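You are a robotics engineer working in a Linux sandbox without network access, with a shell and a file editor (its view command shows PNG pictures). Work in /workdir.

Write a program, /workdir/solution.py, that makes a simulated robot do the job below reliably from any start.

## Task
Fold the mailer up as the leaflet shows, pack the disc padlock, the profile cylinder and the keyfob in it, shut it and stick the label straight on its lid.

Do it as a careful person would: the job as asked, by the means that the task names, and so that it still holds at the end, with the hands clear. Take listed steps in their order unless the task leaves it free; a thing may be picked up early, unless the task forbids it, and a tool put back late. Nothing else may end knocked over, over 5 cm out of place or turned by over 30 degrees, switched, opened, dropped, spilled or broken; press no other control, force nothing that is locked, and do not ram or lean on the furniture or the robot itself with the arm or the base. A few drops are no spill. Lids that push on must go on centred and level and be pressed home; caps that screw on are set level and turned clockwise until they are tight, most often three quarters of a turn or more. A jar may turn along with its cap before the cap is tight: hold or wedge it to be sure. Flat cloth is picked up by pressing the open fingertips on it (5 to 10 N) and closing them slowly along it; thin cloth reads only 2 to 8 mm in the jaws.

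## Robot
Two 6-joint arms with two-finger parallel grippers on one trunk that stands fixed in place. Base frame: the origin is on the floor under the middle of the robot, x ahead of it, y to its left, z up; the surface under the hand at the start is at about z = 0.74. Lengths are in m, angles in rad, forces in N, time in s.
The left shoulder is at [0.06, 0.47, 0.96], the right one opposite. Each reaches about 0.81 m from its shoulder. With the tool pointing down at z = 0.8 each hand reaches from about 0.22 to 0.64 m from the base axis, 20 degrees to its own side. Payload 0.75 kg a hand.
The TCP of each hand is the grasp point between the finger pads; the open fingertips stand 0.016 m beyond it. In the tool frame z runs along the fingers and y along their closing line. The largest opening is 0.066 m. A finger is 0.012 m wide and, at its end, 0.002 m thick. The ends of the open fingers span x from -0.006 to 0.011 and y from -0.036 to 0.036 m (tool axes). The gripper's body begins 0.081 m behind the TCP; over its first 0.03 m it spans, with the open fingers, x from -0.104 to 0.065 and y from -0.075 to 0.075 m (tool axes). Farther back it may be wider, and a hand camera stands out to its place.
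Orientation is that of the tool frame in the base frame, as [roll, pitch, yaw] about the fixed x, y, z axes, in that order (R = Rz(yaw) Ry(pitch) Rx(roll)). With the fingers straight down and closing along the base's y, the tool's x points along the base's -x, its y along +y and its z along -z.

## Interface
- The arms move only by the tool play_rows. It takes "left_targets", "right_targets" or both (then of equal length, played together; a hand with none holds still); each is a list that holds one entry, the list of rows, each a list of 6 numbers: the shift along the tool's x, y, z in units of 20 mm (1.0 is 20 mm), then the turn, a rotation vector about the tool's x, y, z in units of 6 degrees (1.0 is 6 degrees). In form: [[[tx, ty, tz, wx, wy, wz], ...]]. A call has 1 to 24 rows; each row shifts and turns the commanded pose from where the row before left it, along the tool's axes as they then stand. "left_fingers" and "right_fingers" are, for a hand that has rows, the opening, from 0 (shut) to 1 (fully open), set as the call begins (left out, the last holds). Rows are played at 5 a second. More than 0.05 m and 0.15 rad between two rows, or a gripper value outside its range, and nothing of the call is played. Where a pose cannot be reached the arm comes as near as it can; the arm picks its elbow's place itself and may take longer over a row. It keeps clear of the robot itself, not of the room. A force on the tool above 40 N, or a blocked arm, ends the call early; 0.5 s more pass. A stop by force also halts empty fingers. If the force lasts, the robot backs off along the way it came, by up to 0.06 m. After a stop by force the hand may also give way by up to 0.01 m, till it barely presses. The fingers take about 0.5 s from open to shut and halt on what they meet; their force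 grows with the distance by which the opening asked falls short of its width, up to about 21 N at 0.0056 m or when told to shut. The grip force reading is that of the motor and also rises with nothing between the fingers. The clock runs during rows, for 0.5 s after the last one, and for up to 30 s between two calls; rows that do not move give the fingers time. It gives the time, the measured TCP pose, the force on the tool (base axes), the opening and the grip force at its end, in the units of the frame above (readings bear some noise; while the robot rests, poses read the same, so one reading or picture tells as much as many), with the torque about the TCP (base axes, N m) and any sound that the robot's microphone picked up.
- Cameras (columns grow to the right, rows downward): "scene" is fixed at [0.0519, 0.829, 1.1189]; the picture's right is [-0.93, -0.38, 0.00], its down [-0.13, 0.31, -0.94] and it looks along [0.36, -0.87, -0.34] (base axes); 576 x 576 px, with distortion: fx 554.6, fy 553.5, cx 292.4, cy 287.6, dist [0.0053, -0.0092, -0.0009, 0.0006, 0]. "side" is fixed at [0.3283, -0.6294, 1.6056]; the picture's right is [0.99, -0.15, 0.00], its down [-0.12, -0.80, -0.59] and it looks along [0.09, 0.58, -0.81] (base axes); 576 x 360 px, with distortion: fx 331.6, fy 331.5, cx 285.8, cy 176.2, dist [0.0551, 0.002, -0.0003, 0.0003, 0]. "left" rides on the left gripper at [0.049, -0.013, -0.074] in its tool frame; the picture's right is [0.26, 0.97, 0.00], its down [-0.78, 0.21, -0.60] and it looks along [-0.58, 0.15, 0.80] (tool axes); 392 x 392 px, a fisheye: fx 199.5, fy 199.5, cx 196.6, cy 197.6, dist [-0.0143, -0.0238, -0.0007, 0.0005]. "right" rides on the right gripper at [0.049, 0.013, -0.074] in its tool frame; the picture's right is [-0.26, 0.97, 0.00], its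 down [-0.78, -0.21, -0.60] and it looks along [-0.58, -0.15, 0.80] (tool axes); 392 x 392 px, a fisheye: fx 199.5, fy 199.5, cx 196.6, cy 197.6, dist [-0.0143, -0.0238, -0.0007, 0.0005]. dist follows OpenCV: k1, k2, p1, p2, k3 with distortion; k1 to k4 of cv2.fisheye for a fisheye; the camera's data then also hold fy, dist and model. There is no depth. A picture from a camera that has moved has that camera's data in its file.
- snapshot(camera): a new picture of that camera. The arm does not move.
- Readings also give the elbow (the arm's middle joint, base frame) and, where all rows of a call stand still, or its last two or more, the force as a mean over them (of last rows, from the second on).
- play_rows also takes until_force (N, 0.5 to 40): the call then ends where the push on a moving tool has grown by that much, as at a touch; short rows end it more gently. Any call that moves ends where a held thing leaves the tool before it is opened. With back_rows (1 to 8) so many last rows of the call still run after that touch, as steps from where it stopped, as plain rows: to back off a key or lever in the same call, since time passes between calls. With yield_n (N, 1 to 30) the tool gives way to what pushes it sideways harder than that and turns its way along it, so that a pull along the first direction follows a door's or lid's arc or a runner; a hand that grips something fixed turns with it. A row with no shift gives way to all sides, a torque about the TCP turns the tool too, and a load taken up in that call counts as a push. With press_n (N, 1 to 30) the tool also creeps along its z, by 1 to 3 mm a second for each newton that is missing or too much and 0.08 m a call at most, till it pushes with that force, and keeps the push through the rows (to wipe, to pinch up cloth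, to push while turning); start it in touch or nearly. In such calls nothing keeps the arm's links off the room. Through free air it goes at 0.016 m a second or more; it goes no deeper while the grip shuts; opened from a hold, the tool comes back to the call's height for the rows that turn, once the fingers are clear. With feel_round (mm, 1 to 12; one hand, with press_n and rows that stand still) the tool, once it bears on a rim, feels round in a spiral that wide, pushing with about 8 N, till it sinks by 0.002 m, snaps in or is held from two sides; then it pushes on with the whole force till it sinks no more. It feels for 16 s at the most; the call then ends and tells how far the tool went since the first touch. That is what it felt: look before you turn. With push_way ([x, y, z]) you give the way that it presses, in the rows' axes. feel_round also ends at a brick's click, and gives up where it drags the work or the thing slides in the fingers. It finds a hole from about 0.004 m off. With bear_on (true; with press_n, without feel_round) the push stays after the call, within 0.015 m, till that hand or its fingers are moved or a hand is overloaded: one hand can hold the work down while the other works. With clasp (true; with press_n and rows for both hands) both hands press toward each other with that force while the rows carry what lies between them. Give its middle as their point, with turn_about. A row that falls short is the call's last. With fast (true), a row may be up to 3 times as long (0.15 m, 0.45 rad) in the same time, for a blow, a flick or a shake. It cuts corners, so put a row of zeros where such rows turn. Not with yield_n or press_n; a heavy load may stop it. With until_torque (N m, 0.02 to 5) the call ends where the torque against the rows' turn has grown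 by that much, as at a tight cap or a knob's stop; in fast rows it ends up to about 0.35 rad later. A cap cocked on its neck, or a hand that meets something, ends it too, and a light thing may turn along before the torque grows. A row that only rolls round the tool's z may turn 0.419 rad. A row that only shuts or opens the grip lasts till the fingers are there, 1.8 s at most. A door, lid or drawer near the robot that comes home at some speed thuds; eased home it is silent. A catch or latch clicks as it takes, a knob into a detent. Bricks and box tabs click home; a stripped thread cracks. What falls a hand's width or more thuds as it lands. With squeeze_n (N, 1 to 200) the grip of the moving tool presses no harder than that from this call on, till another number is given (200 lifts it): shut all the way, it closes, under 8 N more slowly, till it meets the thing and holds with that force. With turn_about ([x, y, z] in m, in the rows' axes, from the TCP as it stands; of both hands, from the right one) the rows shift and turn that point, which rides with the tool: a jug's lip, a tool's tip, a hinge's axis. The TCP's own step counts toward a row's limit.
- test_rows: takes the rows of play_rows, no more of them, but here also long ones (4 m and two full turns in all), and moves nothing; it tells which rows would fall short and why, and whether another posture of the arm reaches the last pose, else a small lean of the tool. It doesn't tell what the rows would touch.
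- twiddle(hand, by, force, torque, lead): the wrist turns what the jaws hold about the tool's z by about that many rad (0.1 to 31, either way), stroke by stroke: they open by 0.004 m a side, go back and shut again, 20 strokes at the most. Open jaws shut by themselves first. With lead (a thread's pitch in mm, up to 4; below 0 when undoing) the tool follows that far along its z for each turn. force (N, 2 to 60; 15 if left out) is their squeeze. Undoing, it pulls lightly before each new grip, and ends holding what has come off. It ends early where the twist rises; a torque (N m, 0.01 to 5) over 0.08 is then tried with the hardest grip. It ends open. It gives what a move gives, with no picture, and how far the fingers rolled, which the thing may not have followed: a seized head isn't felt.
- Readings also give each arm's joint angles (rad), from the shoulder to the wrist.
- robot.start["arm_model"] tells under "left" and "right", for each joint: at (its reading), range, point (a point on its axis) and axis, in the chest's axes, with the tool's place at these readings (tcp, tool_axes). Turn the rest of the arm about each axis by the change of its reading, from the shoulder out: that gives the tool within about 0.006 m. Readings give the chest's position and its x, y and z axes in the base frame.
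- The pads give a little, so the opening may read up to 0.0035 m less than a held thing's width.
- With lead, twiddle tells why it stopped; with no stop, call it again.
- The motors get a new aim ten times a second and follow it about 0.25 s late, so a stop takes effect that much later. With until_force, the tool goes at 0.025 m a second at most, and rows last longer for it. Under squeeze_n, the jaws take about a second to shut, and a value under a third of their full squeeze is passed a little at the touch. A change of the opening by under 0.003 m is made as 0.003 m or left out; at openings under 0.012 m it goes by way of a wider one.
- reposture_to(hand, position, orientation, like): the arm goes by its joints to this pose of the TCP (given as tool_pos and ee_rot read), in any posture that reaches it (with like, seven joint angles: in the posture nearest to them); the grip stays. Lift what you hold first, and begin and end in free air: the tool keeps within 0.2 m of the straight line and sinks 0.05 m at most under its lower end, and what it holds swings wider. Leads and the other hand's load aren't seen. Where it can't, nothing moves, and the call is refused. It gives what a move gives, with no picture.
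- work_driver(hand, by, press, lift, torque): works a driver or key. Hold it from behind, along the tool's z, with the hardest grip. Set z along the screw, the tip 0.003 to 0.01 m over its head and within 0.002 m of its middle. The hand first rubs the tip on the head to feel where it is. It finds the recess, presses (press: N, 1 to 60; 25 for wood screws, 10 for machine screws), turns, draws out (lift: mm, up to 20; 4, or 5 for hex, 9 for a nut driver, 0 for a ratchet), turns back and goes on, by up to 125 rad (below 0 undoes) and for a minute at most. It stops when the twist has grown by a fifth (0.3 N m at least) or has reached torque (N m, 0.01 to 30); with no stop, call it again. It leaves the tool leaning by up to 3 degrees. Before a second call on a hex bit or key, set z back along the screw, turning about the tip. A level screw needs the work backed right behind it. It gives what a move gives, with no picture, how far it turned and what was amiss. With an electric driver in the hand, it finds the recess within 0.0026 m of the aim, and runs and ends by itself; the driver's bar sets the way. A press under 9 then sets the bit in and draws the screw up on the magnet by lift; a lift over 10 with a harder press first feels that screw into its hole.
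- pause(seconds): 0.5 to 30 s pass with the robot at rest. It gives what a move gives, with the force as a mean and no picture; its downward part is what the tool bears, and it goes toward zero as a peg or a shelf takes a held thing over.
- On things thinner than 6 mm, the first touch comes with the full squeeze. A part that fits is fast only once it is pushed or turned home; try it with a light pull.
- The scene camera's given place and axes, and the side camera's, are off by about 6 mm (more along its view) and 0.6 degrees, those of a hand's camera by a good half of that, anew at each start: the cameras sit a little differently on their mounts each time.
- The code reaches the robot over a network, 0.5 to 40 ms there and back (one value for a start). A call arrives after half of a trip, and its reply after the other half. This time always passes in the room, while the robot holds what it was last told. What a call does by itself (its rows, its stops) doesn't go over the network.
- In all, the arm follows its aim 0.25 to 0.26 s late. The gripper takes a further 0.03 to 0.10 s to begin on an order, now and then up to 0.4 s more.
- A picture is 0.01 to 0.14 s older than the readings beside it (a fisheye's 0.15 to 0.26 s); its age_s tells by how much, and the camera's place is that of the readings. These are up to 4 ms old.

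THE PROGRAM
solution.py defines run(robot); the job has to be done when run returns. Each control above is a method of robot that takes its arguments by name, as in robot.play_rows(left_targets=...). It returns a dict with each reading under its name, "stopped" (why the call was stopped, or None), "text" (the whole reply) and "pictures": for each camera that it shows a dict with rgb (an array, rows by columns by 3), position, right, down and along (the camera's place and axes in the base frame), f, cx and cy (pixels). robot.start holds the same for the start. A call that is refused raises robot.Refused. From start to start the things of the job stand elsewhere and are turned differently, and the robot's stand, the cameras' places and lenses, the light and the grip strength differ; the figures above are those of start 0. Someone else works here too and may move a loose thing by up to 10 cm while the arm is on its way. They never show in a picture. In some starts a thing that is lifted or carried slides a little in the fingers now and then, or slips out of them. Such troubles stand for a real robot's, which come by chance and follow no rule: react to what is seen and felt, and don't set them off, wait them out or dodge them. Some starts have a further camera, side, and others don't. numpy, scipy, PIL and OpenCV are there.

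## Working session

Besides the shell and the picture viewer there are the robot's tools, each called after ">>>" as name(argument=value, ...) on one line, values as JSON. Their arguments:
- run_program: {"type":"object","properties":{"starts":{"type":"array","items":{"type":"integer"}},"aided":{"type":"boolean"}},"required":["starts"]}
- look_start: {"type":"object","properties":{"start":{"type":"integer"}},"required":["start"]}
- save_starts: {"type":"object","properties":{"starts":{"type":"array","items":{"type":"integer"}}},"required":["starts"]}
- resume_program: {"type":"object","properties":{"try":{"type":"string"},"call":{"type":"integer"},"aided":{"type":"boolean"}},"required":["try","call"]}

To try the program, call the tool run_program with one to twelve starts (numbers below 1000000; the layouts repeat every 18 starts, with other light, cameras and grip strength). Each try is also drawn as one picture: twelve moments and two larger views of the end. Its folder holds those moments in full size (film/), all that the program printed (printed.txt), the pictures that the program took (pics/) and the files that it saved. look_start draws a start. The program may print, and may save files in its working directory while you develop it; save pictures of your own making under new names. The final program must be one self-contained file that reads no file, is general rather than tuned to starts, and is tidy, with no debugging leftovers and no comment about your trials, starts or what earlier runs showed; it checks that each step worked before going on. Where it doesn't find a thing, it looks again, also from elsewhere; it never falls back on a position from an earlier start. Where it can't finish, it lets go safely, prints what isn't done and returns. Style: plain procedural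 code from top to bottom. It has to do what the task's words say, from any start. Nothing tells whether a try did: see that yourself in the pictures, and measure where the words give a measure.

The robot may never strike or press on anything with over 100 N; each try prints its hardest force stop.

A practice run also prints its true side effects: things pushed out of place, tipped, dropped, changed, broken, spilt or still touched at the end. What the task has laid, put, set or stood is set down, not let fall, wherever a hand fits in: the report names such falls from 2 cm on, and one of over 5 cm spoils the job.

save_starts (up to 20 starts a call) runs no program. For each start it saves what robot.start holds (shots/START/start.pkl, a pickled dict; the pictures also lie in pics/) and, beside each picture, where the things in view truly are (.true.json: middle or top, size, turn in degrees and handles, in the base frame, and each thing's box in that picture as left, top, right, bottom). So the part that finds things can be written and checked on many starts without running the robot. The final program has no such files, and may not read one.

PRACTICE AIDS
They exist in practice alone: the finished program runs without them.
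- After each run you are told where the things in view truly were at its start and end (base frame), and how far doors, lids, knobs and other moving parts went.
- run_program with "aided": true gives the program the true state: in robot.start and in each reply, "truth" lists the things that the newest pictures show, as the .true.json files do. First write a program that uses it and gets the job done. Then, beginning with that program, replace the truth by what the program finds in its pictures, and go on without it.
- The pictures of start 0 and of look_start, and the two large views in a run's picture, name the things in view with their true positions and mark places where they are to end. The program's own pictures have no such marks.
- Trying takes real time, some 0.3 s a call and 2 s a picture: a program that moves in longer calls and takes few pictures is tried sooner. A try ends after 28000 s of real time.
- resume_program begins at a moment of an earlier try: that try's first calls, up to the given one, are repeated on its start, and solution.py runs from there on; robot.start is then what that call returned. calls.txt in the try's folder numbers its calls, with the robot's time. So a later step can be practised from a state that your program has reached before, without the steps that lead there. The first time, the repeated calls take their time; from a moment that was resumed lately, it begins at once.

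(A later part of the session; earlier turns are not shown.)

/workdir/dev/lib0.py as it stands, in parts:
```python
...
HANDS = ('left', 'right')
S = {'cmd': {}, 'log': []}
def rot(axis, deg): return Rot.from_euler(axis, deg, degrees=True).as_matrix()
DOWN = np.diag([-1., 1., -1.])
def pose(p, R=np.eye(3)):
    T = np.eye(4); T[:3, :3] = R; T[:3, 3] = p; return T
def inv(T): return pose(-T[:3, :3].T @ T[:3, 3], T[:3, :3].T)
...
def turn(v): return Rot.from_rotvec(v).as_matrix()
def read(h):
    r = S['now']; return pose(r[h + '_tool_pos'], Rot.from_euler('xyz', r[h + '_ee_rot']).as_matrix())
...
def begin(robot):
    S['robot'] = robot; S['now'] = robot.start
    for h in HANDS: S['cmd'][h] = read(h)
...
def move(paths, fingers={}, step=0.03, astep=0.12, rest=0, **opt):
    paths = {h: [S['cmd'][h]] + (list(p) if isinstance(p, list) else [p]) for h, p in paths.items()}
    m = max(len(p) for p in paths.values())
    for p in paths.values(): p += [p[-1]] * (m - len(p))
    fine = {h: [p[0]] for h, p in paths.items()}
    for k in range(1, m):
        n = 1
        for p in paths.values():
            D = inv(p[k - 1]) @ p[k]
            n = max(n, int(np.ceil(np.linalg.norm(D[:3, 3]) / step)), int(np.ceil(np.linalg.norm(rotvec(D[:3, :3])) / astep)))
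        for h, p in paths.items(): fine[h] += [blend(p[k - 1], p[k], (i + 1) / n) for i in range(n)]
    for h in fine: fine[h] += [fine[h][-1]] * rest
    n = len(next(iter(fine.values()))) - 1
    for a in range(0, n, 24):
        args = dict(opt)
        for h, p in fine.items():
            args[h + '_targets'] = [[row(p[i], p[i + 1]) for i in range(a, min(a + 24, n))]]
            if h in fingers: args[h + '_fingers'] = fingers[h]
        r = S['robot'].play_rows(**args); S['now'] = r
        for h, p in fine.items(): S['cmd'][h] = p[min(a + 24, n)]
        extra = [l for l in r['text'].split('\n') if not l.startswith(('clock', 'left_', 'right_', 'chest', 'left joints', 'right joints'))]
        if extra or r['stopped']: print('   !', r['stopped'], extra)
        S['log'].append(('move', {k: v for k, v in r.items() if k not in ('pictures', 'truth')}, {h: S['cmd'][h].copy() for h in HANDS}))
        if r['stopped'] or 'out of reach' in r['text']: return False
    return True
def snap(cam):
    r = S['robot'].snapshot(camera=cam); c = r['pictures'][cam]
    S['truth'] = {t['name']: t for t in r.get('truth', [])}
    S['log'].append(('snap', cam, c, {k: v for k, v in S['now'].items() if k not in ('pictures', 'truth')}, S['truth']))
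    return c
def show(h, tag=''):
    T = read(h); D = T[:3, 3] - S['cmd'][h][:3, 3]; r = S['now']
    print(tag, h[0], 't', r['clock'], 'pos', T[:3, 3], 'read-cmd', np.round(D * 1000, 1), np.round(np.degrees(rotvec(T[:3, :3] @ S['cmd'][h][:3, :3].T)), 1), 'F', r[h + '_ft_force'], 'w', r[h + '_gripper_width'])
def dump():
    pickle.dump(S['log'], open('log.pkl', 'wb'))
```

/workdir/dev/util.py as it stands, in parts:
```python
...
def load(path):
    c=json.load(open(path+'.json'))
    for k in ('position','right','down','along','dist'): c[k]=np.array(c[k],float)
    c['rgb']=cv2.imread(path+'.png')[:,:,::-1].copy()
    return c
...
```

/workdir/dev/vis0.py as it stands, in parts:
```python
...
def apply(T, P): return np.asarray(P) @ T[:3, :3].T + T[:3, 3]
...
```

View /workdir/v/a.png

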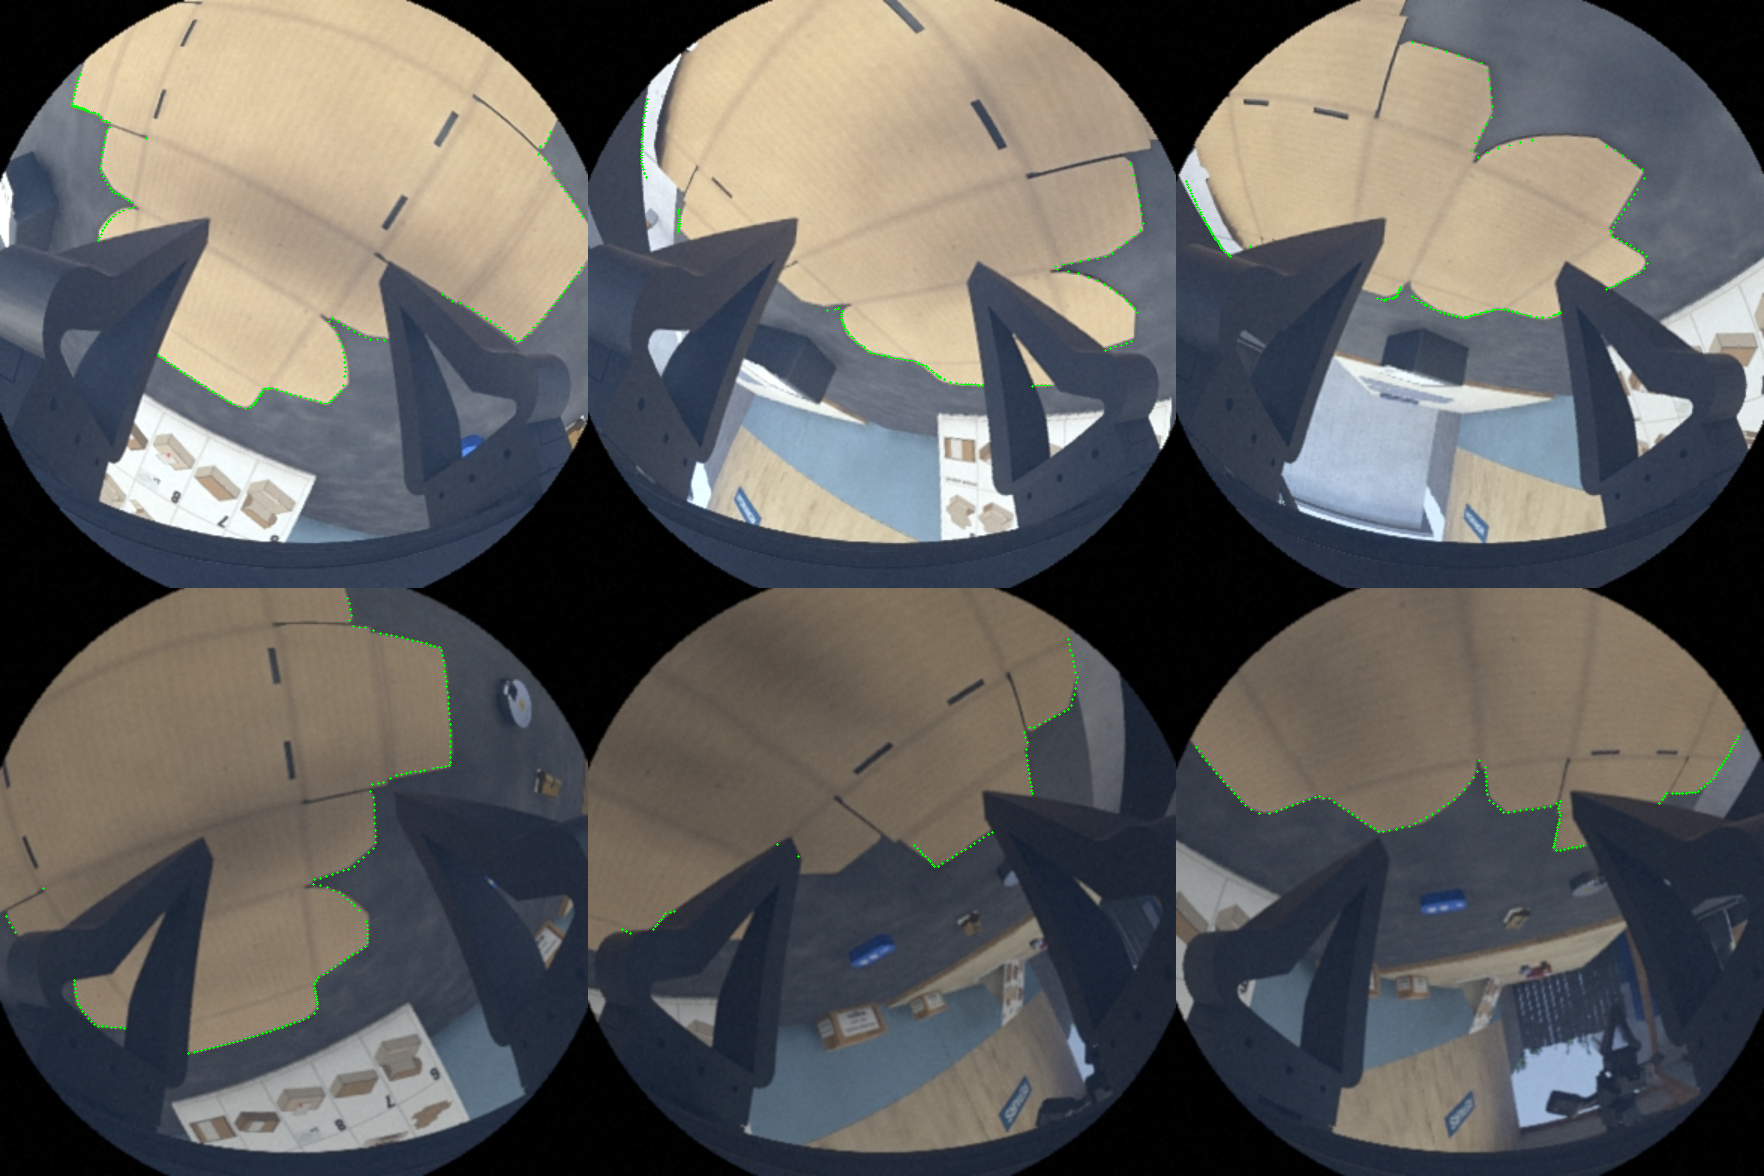

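```bash
cd /workdir/dev; cat > dbg.py <<'E'
SHORT = {'front wall': 'front', 'back wall': 'back', 'lid': 'lid', 'tuck flap': 'tuck'}
for a, b in (('left', 'L'), ('right', 'R')):
    SHORT.update({a + ' outer wall': 'outer' + b, a + ' wall top': 'top' + b, a + ' inner wall': 'inner' + b, a + ' back ear': 'bear' + b, a + ' front ear': 'fear' + b, a + ' lid wing': 'wing' + b})
def tell(cam='side', tag=''):
    snap(cam); t = S['truth']
    m = t.get('mailer', {})
    print(tag, 'mailer', m.get('centre'), m.get('yaw'), m.get('tilt'), {SHORT[n[7:]]: round(v['now']) for n, v in t.items() if 'moves' in v and n[7:] in SHORT and abs(v['now']) > 0.5})
def at(R, tool_pt, world_pt):
    return pose(np.asarray(world_pt) - R @ np.asarray(tool_pt), R)
E
cat > e2.py <<'E'
def run(robot):
    begin(robot)
    B = pose([0.303, -0.057, 0.74], rot('z', -8.8)); RB = B[:3, :3]
    W = lambda x, y, z: apply(B, np.array([x, y, z]) / 1000)
    RL = RB @ rot('x', -15) @ DOWN; tip = [0, 0, 0.016]
    RR = RB @ rot('x', 40) @ DOWN; low = [0, -0.033, 0.016]
    eR = np.array([0.005, -0.004, 0])
    move({'left': at(RL, tip, W(0, 60, 40)), 'right': at(RR, low, W(0, -260, 40) - eR)}, {'left': 0})
    move({'left': at(RL, tip, W(0, 60, -12)), 'right': at(RR, low, W(0, -260, -6) - eR)}, step=0.015, rest=2); show('left'); show('right')
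    tell('right')
    for y, z in [(-250, -6), (-243, -6), (-237, -6), (-234, 5), (-233, 12), (-231, 20), (-225, 30), (-210, 40), (-190, 50), (-160, 55), (-130, 55), (-110, 55)]:
        move({'right': at(RR, low, W(0, y, z) - eR)}, step=0.008, rest=1); show('right', str((y, z))); print('      tip', 1000 * apply(inv(B), apply(read('right'), low) + eR)); tell('right')
    tell('scene')
    move({'right': at(RR, low, W(0, -260, 70) - eR)}, step=0.02, rest=3); tell('side')
    robot.pause(seconds=5); tell('side')
    dump()
E
cat lib0.py vis0.py dbg.py e2.py > ../solution.py
```

```text
(no output)
```

>>> run_program(starts=[0], aided=true)

```text
start 0: the program ran to its end; ended at 27 s after 32 calls; force stops 1, the hardest at 53 N; side effects: order box is still touched; picture: runs/004_start0/film.png
truly, at the start (base frame, m): mailer middle [0.303, -0.057, 0.741], turned -99.0 degrees; disc padlock middle [0.339, 0.295, 0.749], turned 136.0 degrees; mailer inside top [0.307, -0.058, 0.743], turned -99.0 degrees; profile cylinder middle [0.463, 0.396, 0.748], turned 71.0 degrees; keyfob middle [0.546, 0.231, 0.748], turned -11.0 degrees; label middle [0.437, -0.392, 0.815], turned -122.0 degrees; mailer right outer wall middle [0.282, -0.193, 0.741], turned to 0.0 degrees (shut 90.0, open 0.0); mailer right back ear middle [0.376, -0.197, 0.741], turned to 0.0 degrees (shut 90.0, open 0.0); mailer back wall middle [0.397, -0.072, 0.741], turned to -0.0 degrees (shut 90.0, open 0.0); mailer right wall top middle [0.277, -0.229, 0.741], turned to 0.0 degrees (shut 90.0, open 0.0); mailer left inner wall middle [0.335, 0.151, 0.741], turned to 0.0 degrees (shut 90.0, open 0.0); mailer right front ear middle [0.191, -0.169, 0.741], turned to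 -0.0 degrees (shut 90.0, open 0.0); mailer front wall middle [0.209, -0.043, 0.741], turned to 0.0 degrees (shut 90.0, open 0.0); mailer right inner wall middle [0.271, -0.265, 0.741], turned to 0.0 degrees (shut 90.0, open 0.0); mailer left wall top middle [0.33, 0.115, 0.741], turned to 0.0 degrees (shut 90.0, open 0.0); mailer right lid wing middle [0.472, -0.201, 0.741], turned to 0.0 degrees (shut 90.0, open 0.0)
truly, at the end (base frame, m): mailer middle [0.308, -0.055, 0.742], turned -100.0 degrees; disc padlock middle [0.339, 0.295, 0.749], turned 136.0 degrees; mailer inside top [0.312, -0.056, 0.743], turned -100.0 degrees; profile cylinder middle [0.463, 0.396, 0.748], turned 71.0 degrees; keyfob middle [0.546, 0.231, 0.748], turned -11.0 degrees; label middle [0.437, -0.392, 0.815], turned -122.0 degrees; mailer left outer wall middle [0.332, 0.08, 0.742], turned to -0.0 degrees (shut 90.0, open 0.0); mailer left wall top middle [0.338, 0.116, 0.742], turned to 0.0 degrees (shut 90.0, open 0.0); mailer back wall middle [0.401, -0.072, 0.742], turned to -0.0 degrees (shut 90.0, open 0.0); mailer left back ear middle [0.422, 0.054, 0.742], turned to 0.0 degrees (shut 90.0, open 0.0); mailer right inner wall middle [0.271, -0.262, 0.742], turned to 0.0 degrees (shut 90.0, open 0.0); mailer front wall middle [0.214, -0.039, 0.742], turned to 0.0 degrees (shut 90.0, open 0.0); mailer left front ear middle [0.238, 0.087, 0.742], turned to -0.0 degrees (shut 90.0, open 0.0); mailer right wall top middle [0.277, -0.226, 0.742], turned to 0.0 degrees (shut 90.0, open 0.0); mailer left inner wall middle [0.344, 0.152, 0.742], turned to 0.0 degrees (shut 90.0, open 0.0); mailer right outer wall middle [0.284, -0.19, 0.742], turned to -0.0 degrees (shut 90.0, open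 0.0)
truly, parts that move: mailer right outer wall turns from 90 (shut) to 0 (open) degrees: 0 at the start, 0 to 0 on the way, -0 at the end; mailer right back ear turns from 90 (shut) to 0 (open) degrees: 0 at the start, 0 to 0 on the way, 0 at the end; mailer back wall turns from 90 (shut) to 0 (open) degrees: -0 at the start, -0 to -0 on the way, -0 at the end; mailer right wall top turns from 90 (shut) to 0 (open) degrees: 0 at the start, 0 to 0 on the way, 0 at the end; mailer left inner wall turns from 90 (shut) to 0 (open) degrees: 0 at the start, 0 to 0 on the way, 0 at the end; mailer right front ear turns from 90 (shut) to 0 (open) degrees: -0 at the start, -0 to -0 on the way, 0 at the end; mailer front wall turns from 90 (shut) to 0 (open) degrees: 0 at the start, 0 to 0 on the way, 0 at the end; mailer right inner wall turns from 90 (shut) to 0 (open) degrees: 0 at the start, 0 to 0 on the way, 0 at the end
ps so far: 1, the hardest at 53 N']
(-234, 5) r t 8.7 pos [ 0.2615 -0.2782  0.7807] read-cmd [-3.  -8.8  2.2] [ 0.7  1.9 -2.2] F [-0.6, -1.5, -6.3] w 0.0659
      tip [  -3.3531 -242.856     7.1557]
 mailer [0.308, -0.055, 0.742] -100.0 0 {}
   ! None ['stops so far: 1, the hardest at 53 N']
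(-233, 12) r t 9.6 pos [ 0.2622 -0.2772  0.7873] read-cmd [-2.4 -8.8  1.8] [ 0.7  1.9 -2.2] F [0.3, -0.9, -6.6] w 0.0659
      tip [  -2.8143 -241.7607   13.7557]
 mailer [0.308, -0.055, 0.742] -100.0 0 {}
   ! None ['stops so far: 1, the hardest at 53 N']
(-231, 20) r t 10.8 pos [ 0.2621 -0.2753  0.7952] read-cmd [-2.9 -8.8  1.7] [ 0.7  2.  -2.2] F [0.1, -0.7, -6.7] w 0.0659
      tip [  -3.2709 -239.8958   21.6581]
 mailer [0.308, -0.055, 0.742] -100.0 0 {}
   ! None ['stops so far: 1, the hardest at 53 N']
(-225, 30) r t 11.9 pos [ 0.2625 -0.2705  0.8049] read-cmd [ -3.4 -10.    1.4] [ 0.7  2.  -2.2] F [0.1, -2.0, -5.4] w 0.0659
      tip [  -3.5771 -235.126    31.3716]
 mailer [0.308, -0.055, 0.742] -100.0 0 {}
   ! None ['stops so far: 1, the hardest at 53 N']
(-210, 40) r t 13.2 pos [ 0.2655 -0.2554  0.8151] read-cmd [-2.7 -9.7  1.6] [ 0.5  2.  -2.1] F [1.0, -1.2, -6.7] w 0.0659
      tip [  -2.9092 -219.8136   41.6013]
 mailer [0.308, -0.055, 0.742] -100.0 0 {}
   ! None ['stops so far: 1, the hardest at 53 N']
(-190, 50) r t 14.6 pos [ 0.2696 -0.2369  0.8244] read-cmd [ -1.6 -11.    0.9] [ 0.4  2.1 -2.1] F [0.5, -1.5, -5.8] w 0.0659
      tip [  -1.7567 -201.0021   50.9486]
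 mailer [0.308, -0.055, 0.742] -100.0 0 {}
   ! None ['stops so far: 1, the hardest at 53 N']
(-160, 55) r t 16.1 pos [ 0.2772 -0.2071  0.8342] read-cmd [  1.4 -10.8   5.7] [ 0.8  1.3 -2.1] F [-4.2, -3.5, 2.2] w 0.0659
      tip [   1.6719 -170.0722   60.586 ]
 mailer [0.308, -0.055, 0.742] -100.0 0 {}
   ! None ['stops so far: 1, the hardest at 53 N']
(-130, 55) r t 17.7 pos [ 0.2824 -0.1785  0.8338] read-cmd [  2.  -11.8   5.3] [ 0.6  1.2 -2. ] F [-4.5, -3.1, 2.6] w 0.0659
      tip [   2.4956 -141.1179   60.2292]
 mailer [0.308, -0.055, 0.742] -100.0 0 {}
   ! None ['stops so far: 1, the hardest at 53 N']
(-110, 55) r t 19.0 pos [ 0.2866 -0.1592  0.8335] read-cmd [  3.1 -12.3   5. ] [ 0.6  1.2 -2. ] F [-3.3, -5.5, 2.2] w 0.0659
      tip [   3.6935 -121.4026   59.9292]
 mailer [0.308, -0.055, 0.742] -100.0 0 {}
 mailer [0.308, -0.055, 0.742] -100.0 0 {}
   ! None ['stops so far: 1, the hardest at 53 N']
 mailer [0.308, -0.055, 0.742] -100.0 0 {}
 mailer [0.308, -0.055, 0.742] -100.0 0 {}
```

```bash
cd /workdir; head -22 runs/004_start0/printed.txt | cut -c1-330
```

```text
 l t 4.6 pos [0.3176 0.0021 0.7609] read-cmd [ 4.8 -4.3 17.4] [-0.8 -0.9 -0.2] F [-5.2, 8.6, 21.7] w 0.0
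 r t 4.6 pos [ 0.2603 -0.2919  0.7724] read-cmd [-0.2  3.2  4.9] [ 0.9  0.5 -0.6] F [-8.7, -10.2, 27.2] w 0.0644
 mailer [0.306, -0.063, 0.741] -99.0 0 {}
   ! stopped in row 3 (right hand): the force on the tool passed its limit at 53 N (the readings are from after the stop); the commanded pose is now the measured one ['stops so far: 1, the hardest at 53 N', 'stopped in row 3 (right hand): the force on the tool passed its limit at 53 N (the readings are from after the stop); the 
(-250, -6) r t 5.7 pos [ 0.2613 -0.2916  0.7729] read-cmd [-0.7 -6.4  5.4] [ 1.   1.5 -2.5] F [-0.9, -0.8, 7.6] w 0.0652
      tip [  -1.348  -255.927    -0.7398]
 mailer [0.306, -0.063, 0.741] -99.0 0 {}
   ! None ['stops so far: 1, the hardest at 53 N']
(-243, -6) r t 6.6 pos [ 0.2621 -0.2912  0.7729] read-cmd [ -1.  -12.9   5.4] [ 1.   2.  -3.5] F [-7.1, -15.7, 16.5] w 0.0654
      tip [  -1.1704 -255.4291   -0.7007]
 mailer [0.307, -0.063, 0.741] -99.0 0 {}
   ! None ['stops so far: 1, the hardest at 53 N']
(-237, -6) r t 7.5 pos [ 0.2623 -0.2806  0.7737] read-cmd [-1.7 -8.2  6.2] [ 0.9  1.2 -2. ] F [-4.2, -1.7, 5.0] w 0.0659
      tip [  -1.7438 -244.923     0.056 ]
 mailer [0.308, -0.056, 0.741] -100.0 0 {}
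   ! None ['stops so far: 1, the hardest at 53 N']
(-234, 5) r t 8.7 pos [ 0.2615 -0.2782  0.7807] read-cmd [-3.  -8.8  2.2] [ 0.7  1.9 -2.2] F [-0.6, -1.5, -6.3] w 0.0659
      tip [  -3.3531 -242.856     7.1557]
 mailer [0.308, -0.055, 0.742] -100.0 0 {}
   ! None ['stops so far: 1, the hardest at 53 N']
(-233, 12) r t 9.6 pos [ 0.2622 -0.2772  0.7873] read-cmd [-2.4 -8.8  1.8] [ 0.7  1.9 -2.2] F [0.3, -0.9, -6.6] w 0.0659
      tip [  -2.8143 -241.7607   13.7557]
```

View /workdir/runs/004_start0/film.png

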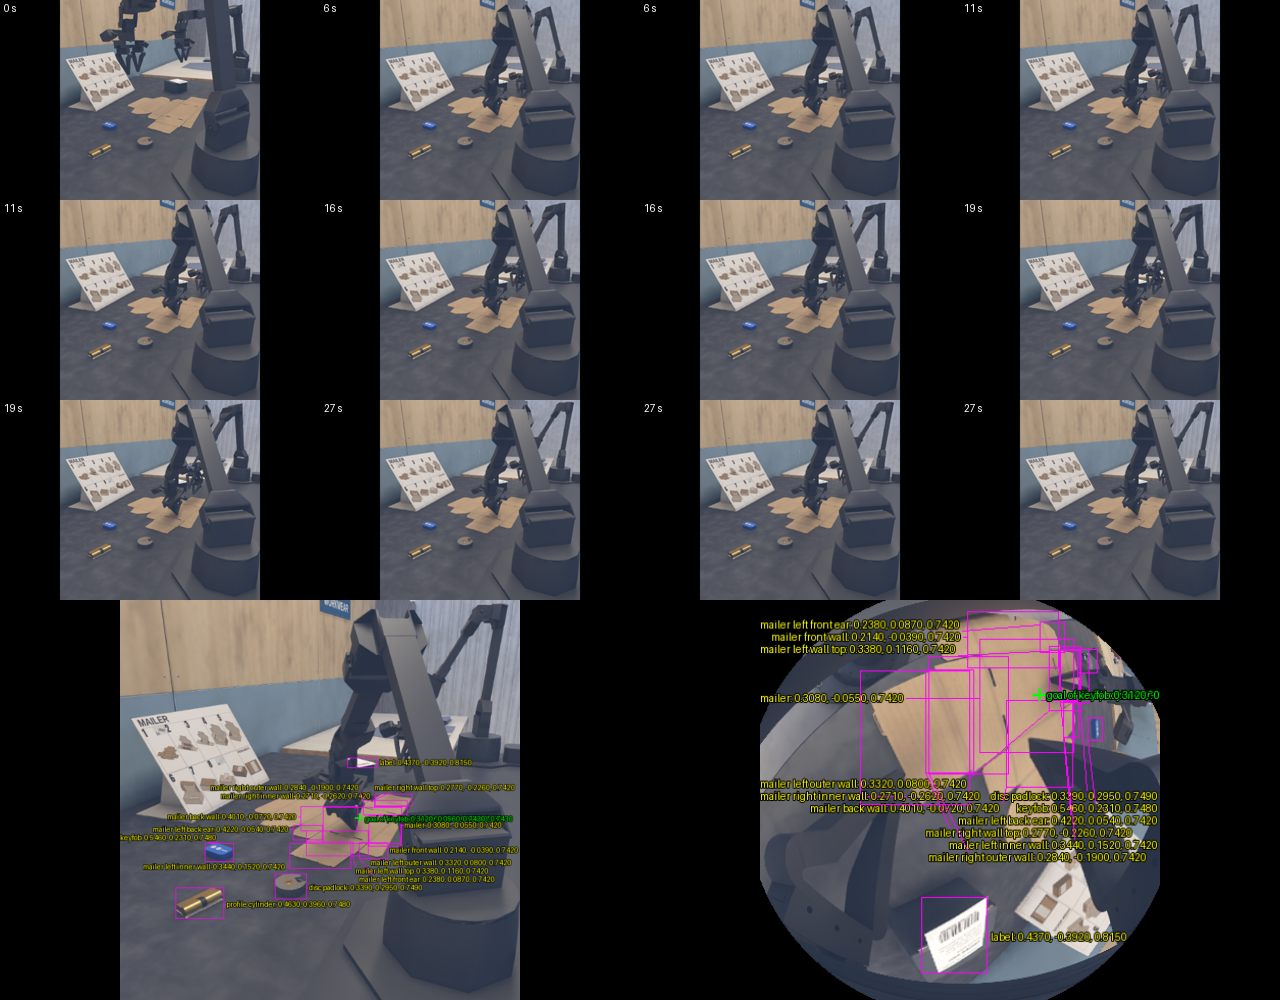

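```bash
cd /workdir/dev; cat > kin0.py <<'E'
USED = [0, 1, 3, 4, 5, 6]
ARM = {}
def learn_arms(start):
    for h in HANDS:
        m = start['arm_model'][h]; chest = np.array(start['chest position'])
        u, _, v = np.linalg.svd(np.array(m['tool_axes']).T)
        ax = np.array(m['axis'])[USED]
        ARM[h] = {'at': np.array(m['at'])[USED], 'range': np.array(m['range'])[USED], 'point': np.array(m['point'])[USED] + [0, 0, 0.96],
                  'axis': ax / np.linalg.norm(ax, axis=1)[:, None], 'tool': pose(np.array(m['tcp']) + [0, 0, 0.96], u @ v)}
def fk(h, q):
    a = ARM[h]; T = np.eye(4); pts = []; axs = []
    for p, w, d in zip(a['point'], a['axis'], q - a['at']):
        pts.append(T[:3, :3] @ p + T[:3, 3]); axs.append(T[:3, :3] @ w)
        R = cv2.Rodrigues(w * d)[0]; T = T @ pose(p - R @ p, R)
    T = T @ a['tool']; axs = np.array(axs)
    return T, np.r_[np.cross(axs, T[:3, 3] - np.array(pts)).T, axs.T], np.array(pts)
def gap(A, B): return np.r_[B[:3, 3] - A[:3, 3], cv2.Rodrigues(B[:3, :3] @ A[:3, :3].T)[0].ravel()]
def ik(h, T, q):
    q = np.array(q, float)
    for _ in range(40):
        A, J, _ = fk(h, q); e = gap(A, T)
        if np.abs(e).max() < 2e-5: break
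        d = np.linalg.solve(J.T @ J + 1e-5 * np.eye(6), J.T @ e)
        q = np.clip(q + d * min(1, 0.4 / np.abs(d).max()), ARM[h]['range'][:, 0], ARM[h]['range'][:, 1])
    return q, np.linalg.norm(e[:3]) + 0.1 * np.linalg.norm(e[3:])
def joints(h): return np.array(S['now'][h + '_joint angles'])[USED]
E
cat > t2.py <<'E'
exec(open('lib0.py').read()); exec(open('kin0.py').read())
learn_arms(pickle.load(open('/workdir/shots/0/start.pkl','rb')))
log=pickle.load(open('/workdir/runs/003_start0/log.pkl','rb'))
for h in HANDS:
  D=[];last=None
  for e in log:
    if e[0]!='move': continue
    S['now']=e[1]
    if e[1]['stopped']: break
    q=joints(h); T,J,_=fk(h,q); g=gap(T,read(h))
    qr,_=ik(h,read(h),q); qc,_=ik(h,e[2][h],q)
    if last is not None and np.abs(qc-last).max()<1e-4: continue
    tau=J.T@np.r_[e[1][h+'_ft_force'],e[1][h+'_moment']]
    if last is not None: print(h[0],'fkerr',np.round(g[:3]*1000,1),'dq',np.sign(np.round(qc-last,3)).astype(int),'q-qc mrad',np.round((qr-qc)*1000,1),'tau',np.round(tau,2))
    D.append(np.r_[qr-qc,tau]); last=qc
  D=np.array(D)
  if len(D)>5: print([np.round(np.polyfit(D[:,j],D[:,6+j],1),2) for j in range(6)])
E
python3 t2.py
```

```text
l fkerr [0.4 0.  0.4] dq [-1  0  0  1  0  1] q-qc mrad [ -6.9   1.9   4.6  12.6  -2.8 -16.9] tau [-0.17  0.25 -1.45 -0.21 -0.99 -0.02]
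l fkerr [-0.  -0.3 -0. ] dq [ 1  1 -1  0 -1 -1] q-qc mrad [ 0.8 -8.1  5.9 -2.4  0.3  5.2] tau [ 0.12  0.36  2.15 -0.02  1.24 -0.02]
l fkerr [-0.1  0.2  0.3] dq [ 1  1 -1  0  1  1] q-qc mrad [-1.5 -6.6  4.1 -5.6  2.9  1.8] tau [-0.18  0.63  2.88  0.03  1.82  0.02]
l fkerr [-0.4  0.1 -0.4] dq [ 1  1  1  1 -1 -1] q-qc mrad [ -5.9  -5.1  -9.  -13.5   8.    5.7] tau [-0.03 -1.5  -0.81 -0.03  0.05 -0.06]
l fkerr [-0.2 -0.1  0.3] dq [-1  1  1  1 -1 -1] q-qc mrad [ -1.7  -5.9  -9.7 -15.8  11.   12.4] tau [ 0.13 -1.42 -0.9   0.06 -0.   -0.08]
l fkerr [ 0.  -0.8  0.7] dq [-1  1 -1 -1  1 -1] q-qc mrad [-4.  -6.   7.4 -3.1 -3.8  7. ] tau [ 0.85  0.26  2.81 -0.2   1.83  0.03]
l fkerr [-0.2  0.4  0.1] dq [ 1 -1  1 -1  1  1] q-qc mrad [-2.5 17.1 -7.1 -5.   1.4  6.1] tau [-0.11  0.48 -2.43  0.05 -1.98  0.04]
l fkerr [ 0.6 -0.2 -0.1] dq [ 1  1 -1  1  1  1] q-qc mrad [-5.2 -4.6  2.2 -5.2  0.6 -4.2] tau [-0.1   0.34  2.88 -0.18  1.92 -0.03]
l fkerr [-0.5  0.1  0.1] dq [-1  1  1  0 -1 -1] q-qc mrad [ -1.3  -2.5 -13.   -2.   14.2   3.4] tau [ 0.18 -0.61  0.5  -0.03  0.76 -0.02]
l fkerr [ 0.2 -0.5  0.2] dq [ 0  1  1  0 -1  0] q-qc mrad [ -0.8  -5.7 -12.9  -0.5  15.2  -0.9] tau [-0.14 -1.12 -0.1  -0.14  0.47 -0.04]
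l fkerr [ 0.  -0.2  0.2] dq [ 0  1  0  0 -1  0] q-qc mrad [ -0.9  -5.7 -11.3  -1.   15.1  -0.7] tau [-0.02 -0.75  0.3  -0.07  0.6  -0.02]
l fkerr [ 0.1 -0.3  0. ] dq [ 0  1  0  0 -1  0] q-qc mrad [ -1.   -5.7 -11.4  -0.5  13.7  -1.1] tau [-0.   -0.79  0.1  -0.08  0.5  -0.04]
l fkerr [-0.  -0.2  0.6] dq [ 0  1  0  0 -1  0] q-qc mrad [ -1.1  -6.6 -10.5  -0.5  13.7  -1.2] tau [ 0.5  -1.08  0.1   0.04  0.6  -0.04]
l fkerr [ 0.1 -0.1 -0.2] dq [ 0  1  0  0 -1  0] q-qc mrad [ -1.4  -6.4 -10.4  -0.5  13.5  -1.5] tau [ 0.38 -1.08 -0.31  0.01  0.3  -0.07]
l fkerr [ 0.2 -0.3  0.1] dq [ 0  1  0  0 -1  0] q-qc mrad [ -1.2  -5.8 -11.3  -0.5  13.8  -1.2] tau [-0.23 -0.83  0.2  -0.14  0.6  -0.05]
l fkerr [-0.2  0.2 -0.5] dq [ 0  1  0  0 -1  0] q-qc mrad [ -1.5  -8.4 -10.5  -0.5  15.5  -1.6] tau [ 0.27 -2.79 -0.31  0.04  0.87 -0.01]
l fkerr [-0.2  0.2 -0.6] dq [ 0  1  0  0 -1  0] q-qc mrad [ -1.5 -14.7 -10.1  -0.5  21.4   0.4] tau [ 0.17 -4.01 -0.38  0.    1.26 -0.03]
l fkerr [-0.   0.1  0.3] dq [ 0  1  0  0 -1  0] q-qc mrad [ -1.4 -20.7 -10.3  -0.5  27.6   0.5] tau [-0.03 -6.04 -0.21 -0.06  2.07 -0.03]
l fkerr [0.1 0.1 0.2] dq [ 0  1 -1  0 -1  0] q-qc mrad [ -1.6 -26.8 -10.2  -0.5  33.6   0.4] tau [ 0.29 -8.48 -0.77  0.03  2.52 -0.03]
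l fkerr [0.2 0.1 0.1] dq [ 0  1 -1  0 -1  0] q-qc mrad [ -1.7 -33.1  -9.9  -0.5  39.6   0.3] tau [  0.49 -10.74  -1.5    0.11   2.88  -0.01]
l fkerr [-0.1  0.3  0.1] dq [ 0  1 -1  0 -1  0] q-qc mrad [ -1.8 -39.6  -9.6  -0.5  45.7   0.1] tau [  0.04 -11.55   0.13  -0.03   4.29   0.  ]
l fkerr [-0.3  0.3 -0.7] dq [ 0 -1  0  0  1  0] q-qc mrad [-1.2 22.8 -8.2 -1.5  5.7  1.2] tau [ 0.08  1.37 -1.45 -0.05 -1.7  -0.05]
[array([12.66,  0.14]), array([232.87,  -0.42]), array([104.59,   0.65]), array([-4.11, -0.04]), array([74.39, -0.18]), array([-0.04, -0.02])]
```

```bash
cd /workdir/dev; sed -i "s/'left joints', 'right joints'))/'left joints', 'right joints', 'stops so far', 'stopped in'))/" lib0.py; cat > e3.py <<'E'
def run(robot):
    begin(robot); learn_arms(robot.start)
    rng = np.random.default_rng(1)
    for big in range(14):
        tg = {}
        for h, s in (('left', 1), ('right', -1)):
            while True:
                R = rot('y', rng.uniform(-20, 30)) @ rot('x', -s * rng.uniform(-10, 50)) @ rot('z', s * rng.uniform(-100, 20)) @ DOWN
                T = pose([rng.uniform(0.33, 0.55), s * rng.uniform(0.12, 0.28), rng.uniform(0.86, 0.92)], R)
                q, e = ik(h, T, joints(h))
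                if e < 1e-3 and q[2] > 0.6 and q[4] > 0.45: break
            tg[h] = T
        if not move(tg, rest=1): break
        for k in range(6):
            t2 = {h: pose(tg[h][:3, 3] + rng.uniform(-0.015, 0.015, 3), turn(rng.uniform(-0.05, 0.05, 3)) @ tg[h][:3, :3]) for h in HANDS}
            move(t2, step=0.012, rest=k % 2 * 3)
    dump()
E
cat lib0.py kin0.py e3.py > ../solution.py
```

```text
(no output)
```

>>> run_program(starts=[0,8,13])

```text
start 0: the program ran to its end; ended at 152 s after 98 calls; force stops 0; side effects: none; picture: runs/005_start0/film.png
truly, at the start (base frame, m): mailer middle [0.303, -0.057, 0.741], turned -99.0 degrees; disc padlock middle [0.339, 0.295, 0.749], turned 136.0 degrees; mailer inside top [0.307, -0.058, 0.743], turned -99.0 degrees; profile cylinder middle [0.463, 0.396, 0.748], turned 71.0 degrees; keyfob middle [0.546, 0.231, 0.748], turned -11.0 degrees; label middle [0.437, -0.392, 0.815], turned -122.0 degrees; mailer right outer wall middle [0.282, -0.193, 0.741], turned to 0.0 degrees (shut 90.0, open 0.0); mailer right back ear middle [0.376, -0.197, 0.741], turned to 0.0 degrees (shut 90.0, open 0.0); mailer back wall middle [0.397, -0.072, 0.741], turned to -0.0 degrees (shut 90.0, open 0.0); mailer right wall top middle [0.277, -0.229, 0.741], turned to 0.0 degrees (shut 90.0, open 0.0); mailer left inner wall middle [0.335, 0.151, 0.741], turned to 0.0 degrees (shut 90.0, open 0.0); mailer right front ear middle [0.191, -0.169, 0.741], turned to -0.0 degrees (shut 90.0, open 0.0); mailer front wall middle [0.209, -0.043, 0.741], turned to 0.0 degrees (shut 90.0, open 0.0); mailer right inner wall middle [0.271, -0.265, 0.741], turned to 0.0 degrees (shut 90.0, open 0.0);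 mailer left wall top middle [0.33, 0.115, 0.741], turned to 0.0 degrees (shut 90.0, open 0.0); mailer right lid wing middle [0.472, -0.201, 0.741], turned to 0.0 degrees (shut 90.0, open 0.0)
truly, at the end (base frame, m): mailer middle [0.303, -0.057, 0.741], turned -99.0 degrees; disc padlock middle [0.339, 0.295, 0.749], turned 136.0 degrees; mailer inside top [0.307, -0.058, 0.743], turned -99.0 degrees; profile cylinder middle [0.463, 0.396, 0.748], turned 71.0 degrees; keyfob middle [0.546, 0.231, 0.748], turned -11.0 degrees; label middle [0.437, -0.392, 0.815], turned -122.0 degrees; mailer right lid wing middle [0.472, -0.201, 0.741], turned to 0.0 degrees (shut 90.0, open 0.0); mailer lid middle [0.489, -0.086, 0.741], turned to -0.0 degrees (shut 90.0, open 0.0); mailer tuck flap middle [0.578, -0.099, 0.741], turned to -0.0 degrees (shut 90.0, open 0.0); mailer right back ear middle [0.376, -0.197, 0.741], turned to 0.0 degrees (shut 90.0, open 0.0); mailer back wall middle [0.397, -0.072, 0.741], turned to -0.0 degrees (shut 90.0, open 0.0); label feeder middle [0.459, -0.406, 0.777], turned -122.0 degrees; mailer left inner wall middle [0.335, 0.151, 0.741], turned to 0.0 degrees (shut 90.0, open 0.0); mailer left lid wing middle [0.508, 0.03, 0.741], turned to 0.0 degrees (shut 90.0, open 0.0); mailer left back ear middle [0.415, 0.055, 0.741], turned to 0.0 degrees (shut 90.0, open 0.0); mailer left wall top middle [0.33, 0.115, 0.741], turned to 0.0 degrees (shut 90.0, open 0.0)
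truly, parts that move: mailer right outer wall turns from 90 (shut) to 0 (open) degrees: 0 at the start, 0 to 0 on the way, 0 at the end; mailer right back ear turns from 90 (shut) to 0 (open) degrees: 0 at the start, 0 to 0 on the way, 0 at the end; mailer back wall turns from 90 (shut) to 0 (open) degrees: -0 at the start, -0 to -0 on the way, -0 at the end; mailer right wall top turns from 90 (shut) to 0 (open) degrees: 0 at the start, 0 to 0 on the way, 0 at the end; mailer left inner wall turns from 90 (shut) to 0 (open) degrees: 0 at the start, 0 to 0 on the way, 0 at the end; mailer right front ear turns from 90 (shut) to 0 (open) degrees: -0 at the start, -0 to -0 on the way, -0 at the end; mailer front wall turns from 90 (shut) to 0 (open) degrees: 0 at the start, 0 to 0 on the way, 0 at the end; mailer right inner wall turns from 90 (shut) to 0 (open) degrees: 0 at the start, 0 to 0 on the way, 0 at the end

start 8: the program ran to its end; ended at 152 s after 98 calls; force stops 0; side effects: none; picture: runs/005_start8/film.png
truly, at the start (base frame, m): mailer middle [0.304, -0.038, 0.741], turned -94.0 degrees; disc padlock middle [0.332, 0.377, 0.749], turned 69.0 degrees; mailer inside top [0.308, -0.039, 0.743], turned -94.0 degrees; profile cylinder middle [0.631, 0.297, 0.748], turned -52.0 degrees; keyfob middle [0.565, 0.172, 0.748], turned 8.0 degrees; label middle [0.455, -0.367, 0.815], turned -82.0 degrees; mailer left inner wall middle [0.318, 0.171, 0.741], turned to 0.0 degrees (shut 90.0, open 0.0); mailer left back ear middle [0.406, 0.083, 0.741], turned to 0.0 degrees (shut 90.0, open 0.0); mailer left wall top middle [0.315, 0.135, 0.741], turned to 0.0 degrees (shut 90.0, open 0.0); mailer left outer wall middle [0.313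, 0.098, 0.741], turned to 0.0 degrees (shut 90.0, open 0.0); mailer left lid wing middle [0.5, 0.066, 0.741], turned to 0.0 degrees (shut 90.0, open 0.0); mailer right outer wall middle [0.295, -0.175, 0.741], turned to 0.0 degrees (shut 90.0, open 0.0); mailer right back ear middle [0.389, -0.172, 0.741], turned to 0.0 degrees (shut 90.0, open 0.0); mailer back wall middle [0.399, -0.044, 0.741], turned to -0.0 degrees (shut 90.0, open 0.0); mailer right wall top middle [0.293, -0.212, 0.741], turned to 0.0 degrees (shut 90.0, open 0.0); mailer right front ear middle [0.202, -0.159, 0.741], turned to -0.0 degrees (shut 90.0, open 0.0)
truly, at the end (base frame, m): mailer middle [0.304, -0.038, 0.741], turned -94.0 degrees; disc padlock middle [0.332, 0.377, 0.749], turned 69.0 degrees; mailer inside top [0.308, -0.039, 0.743], turned -94.0 degrees; profile cylinder middle [0.631, 0.297, 0.748], turned -52.0 degrees; keyfob middle [0.565, 0.172, 0.748], turned 8.0 degrees; label middle [0.455, -0.367, 0.815], turned -82.0 degrees; mailer right lid wing middle [0.485, -0.167, 0.741], turned to 0.0 degrees (shut 90.0, open 0.0); label feeder middle [0.481, -0.363, 0.777], turned -82.0 degrees; mailer right back ear middle [0.389, -0.172, 0.741], turned to 0.0 degrees (shut 90.0, open 0.0); mailer left lid wing middle [0.5, 0.066, 0.741], turned to 0.0 degrees (shut 90.0, open 0.0); mailer lid middle [0.492, -0.05, 0.741], turned to -0.0 degrees (shut 90.0, open 0.0); mailer tuck flap middle [0.582, -0.056, 0.741], turned to -0.0 degrees (shut 90.0, open 0.0); mailer left back ear middle [0.406, 0.083, 0.741], turned to 0.0 degrees (shut 90.0, open 0.0); mailer back wall middle [0.399, -0.044, 0.741], turned to -0.0 degrees (shut 90.0, open 0.0); mailer left inner wall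 middle [0.318, 0.171, 0.741], turned to 0.0 degrees (shut 90.0, open 0.0); mailer left wall top middle [0.315, 0.135, 0.741], turned to 0.0 degrees (shut 90.0, open 0.0)
truly, parts that move: mailer left inner wall turns from 90 (shut) to 0 (open) degrees: 0 at the start, 0 to 0 on the way, 0 at the end; mailer left back ear turns from 90 (shut) to 0 (open) degrees: 0 at the start, 0 to 0 on the way, 0 at the end; mailer left wall top turns from 90 (shut) to 0 (open) degrees: 0 at the start, 0 to 0 on the way, 0 at the end; mailer left outer wall turns from 90 (shut) to 0 (open) degrees: 0 at the start, 0 to 0 on the way, 0 at the end; mailer left lid wing turns from 90 (shut) to 0 (open) degrees: 0 at the start, 0 to 0 on the way, 0 at the end; mailer right outer wall turns from 90 (shut) to 0 (open) degrees: 0 at the start, 0 to 0 on the way, 0 at the end; mailer right back ear turns from 90 (shut) to 0 (open) degrees: 0 at the start, 0 to 0 on the way, 0 at the end; mailer back wall turns from 90 (shut) to 0 (open) degrees: -0 at the start, -0 to -0 on the way, -0 at the end

start 13: the program ran to its end; ended at 151 s after 98 calls; force stops 0; side effects: none; picture: runs/005_start13/film.png
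truly, at the start (base frame, m): mailer middle [0.277, 0.023, 0.741], turned -87.0 degrees; disc padlock middle [0.247, 0.347, 0.749], turned 103.0 degrees; mailer inside top [0.281, 0.024, 0.743], turned -87.0 degrees; profile cylinder middle [0.487, 0.277, 0.748], turned 80.0 degrees; keyfob middle [0.614, 0.178, 0.748], turned 89.0 degrees; label middle [0.45, -0.353, 0.815], turned -114.0 degrees; mailer right back ear middle [0.378, -0.099, 0.741], turned to 0.0 degrees (shut 90.0, open 0.0); mailer right outer wall middle [0.285, -0.113, 0.741], turned to 0.0 degrees (shut 90.0, open 0.0); mailer right wall top middle [0.287, -0.15, 0.741], turned to 0.0 degrees (shut 90.0, open 0.0); mailer left back ear middle [0.363, 0.156, 0.741], turned to 0.0 degrees (shut 90.0, open 0.0); mailer right inner wall middle [0.289, -0.186, 0.741], turned to 0.0 degrees (shut 90.0, open 0.0); mailer left inner wall middle [0.264, 0.233, 0.741], turned to 0.0 degrees (shut 90.0, open 0.0); mailer left wall top middle [0.267, 0.197, 0.741], turned to 0.0 degrees (shut 90.0, open 0.0); mailer back wall middle [0.372, 0.029, 0.741], turned to -0.0 degrees (shut 90.0, open 0.0); mailer left outer wall middle [0.269, 0.16, 0.741], turned to 0.0 degrees (shut 90.0, open 0.0); mailer right lid wing middle [0.472, -0.083, 0.741], turned to 0.0 degrees (shut 90.0, open 0.0)
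truly, at the end (base frame, m): mailer middle [0.277, 0.023, 0.741], turned -87.0 degrees; disc padlock middle [0.247, 0.347, 0.749], turned 103.0 degrees; mailer inside top [0.281, 0.024, 0.743], turned -87.0 degrees; profile cylinder middle [0.487, 0.277, 0.748], turned 80.0 degrees; keyfob middle [0.614, 0.178, 0.748], turned 89.0 degrees; label middle [0.45, -0.353, 0.815], turned -114.0 degrees; mailer left lid wing middle [0.459, 0.151, 0.741], turned to 0.0 degrees (shut 90.0, open 0.0); mailer right lid wing middle [0.472, -0.083, 0.741], turned to 0.0 degrees (shut 90.0, open 0.0); label feeder middle [0.474, -0.363, 0.777], turned -114.0 degrees; mailer left back ear middle [0.363, 0.156, 0.741], turned to 0.0 degrees (shut 90.0, open 0.0); mailer right back ear middle [0.378, -0.099, 0.741], turned to 0.0 degrees (shut 90.0, open 0.0); mailer tuck flap middle [0.554, 0.039, 0.741], turned to -0.0 degrees (shut 90.0, open 0.0); mailer lid middle [0.465, 0.034, 0.741], turned to -0.0 degrees (shut 90.0, open 0.0); mailer right inner wall middle [0.289, -0.186, 0.741], turned to 0.0 degrees (shut 90.0, open 0.0); mailer right wall top middle [0.287, -0.15, 0.741], turned to 0.0 degrees (shut 90.0, open 0.0); mailer right outer wall middle [0.285, -0.113, 0.741], turned to 0.0 degrees (shut 90.0, open 0.0)
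truly, parts that move: mailer right back ear turns from 90 (shut) to 0 (open) degrees: 0 at the start, 0 to 0 on the way, 0 at the end; mailer right outer wall turns from 90 (shut) to 0 (open) degrees: 0 at the start, 0 to 0 on the way, 0 at the end; mailer right wall top turns from 90 (shut) to 0 (open) degrees: 0 at the start, 0 to 0 on the way, 0 at the end; mailer left back ear turns from 90 (shut) to 0 (open) degrees: 0 at the start, 0 to 0 on the way, 0 at the end; mailer right inner wall turns from 90 (shut) to 0 (open) degrees: 0 at the start, 0 to 0 on the way, 0 at the end; mailer left inner wall turns from 90 (shut) to 0 (open) degrees: 0 at the start, 0 to 0 on the way, 0 at the end; mailer left wall top turns from 90 (shut) to 0 (open) degrees: 0 at the start, 0 to 0 on the way, 0 at the end; mailer back wall turns from 90 (shut) to 0 (open) degrees: -0 at the start, -0 to -0 on the way, -0 at the end
```

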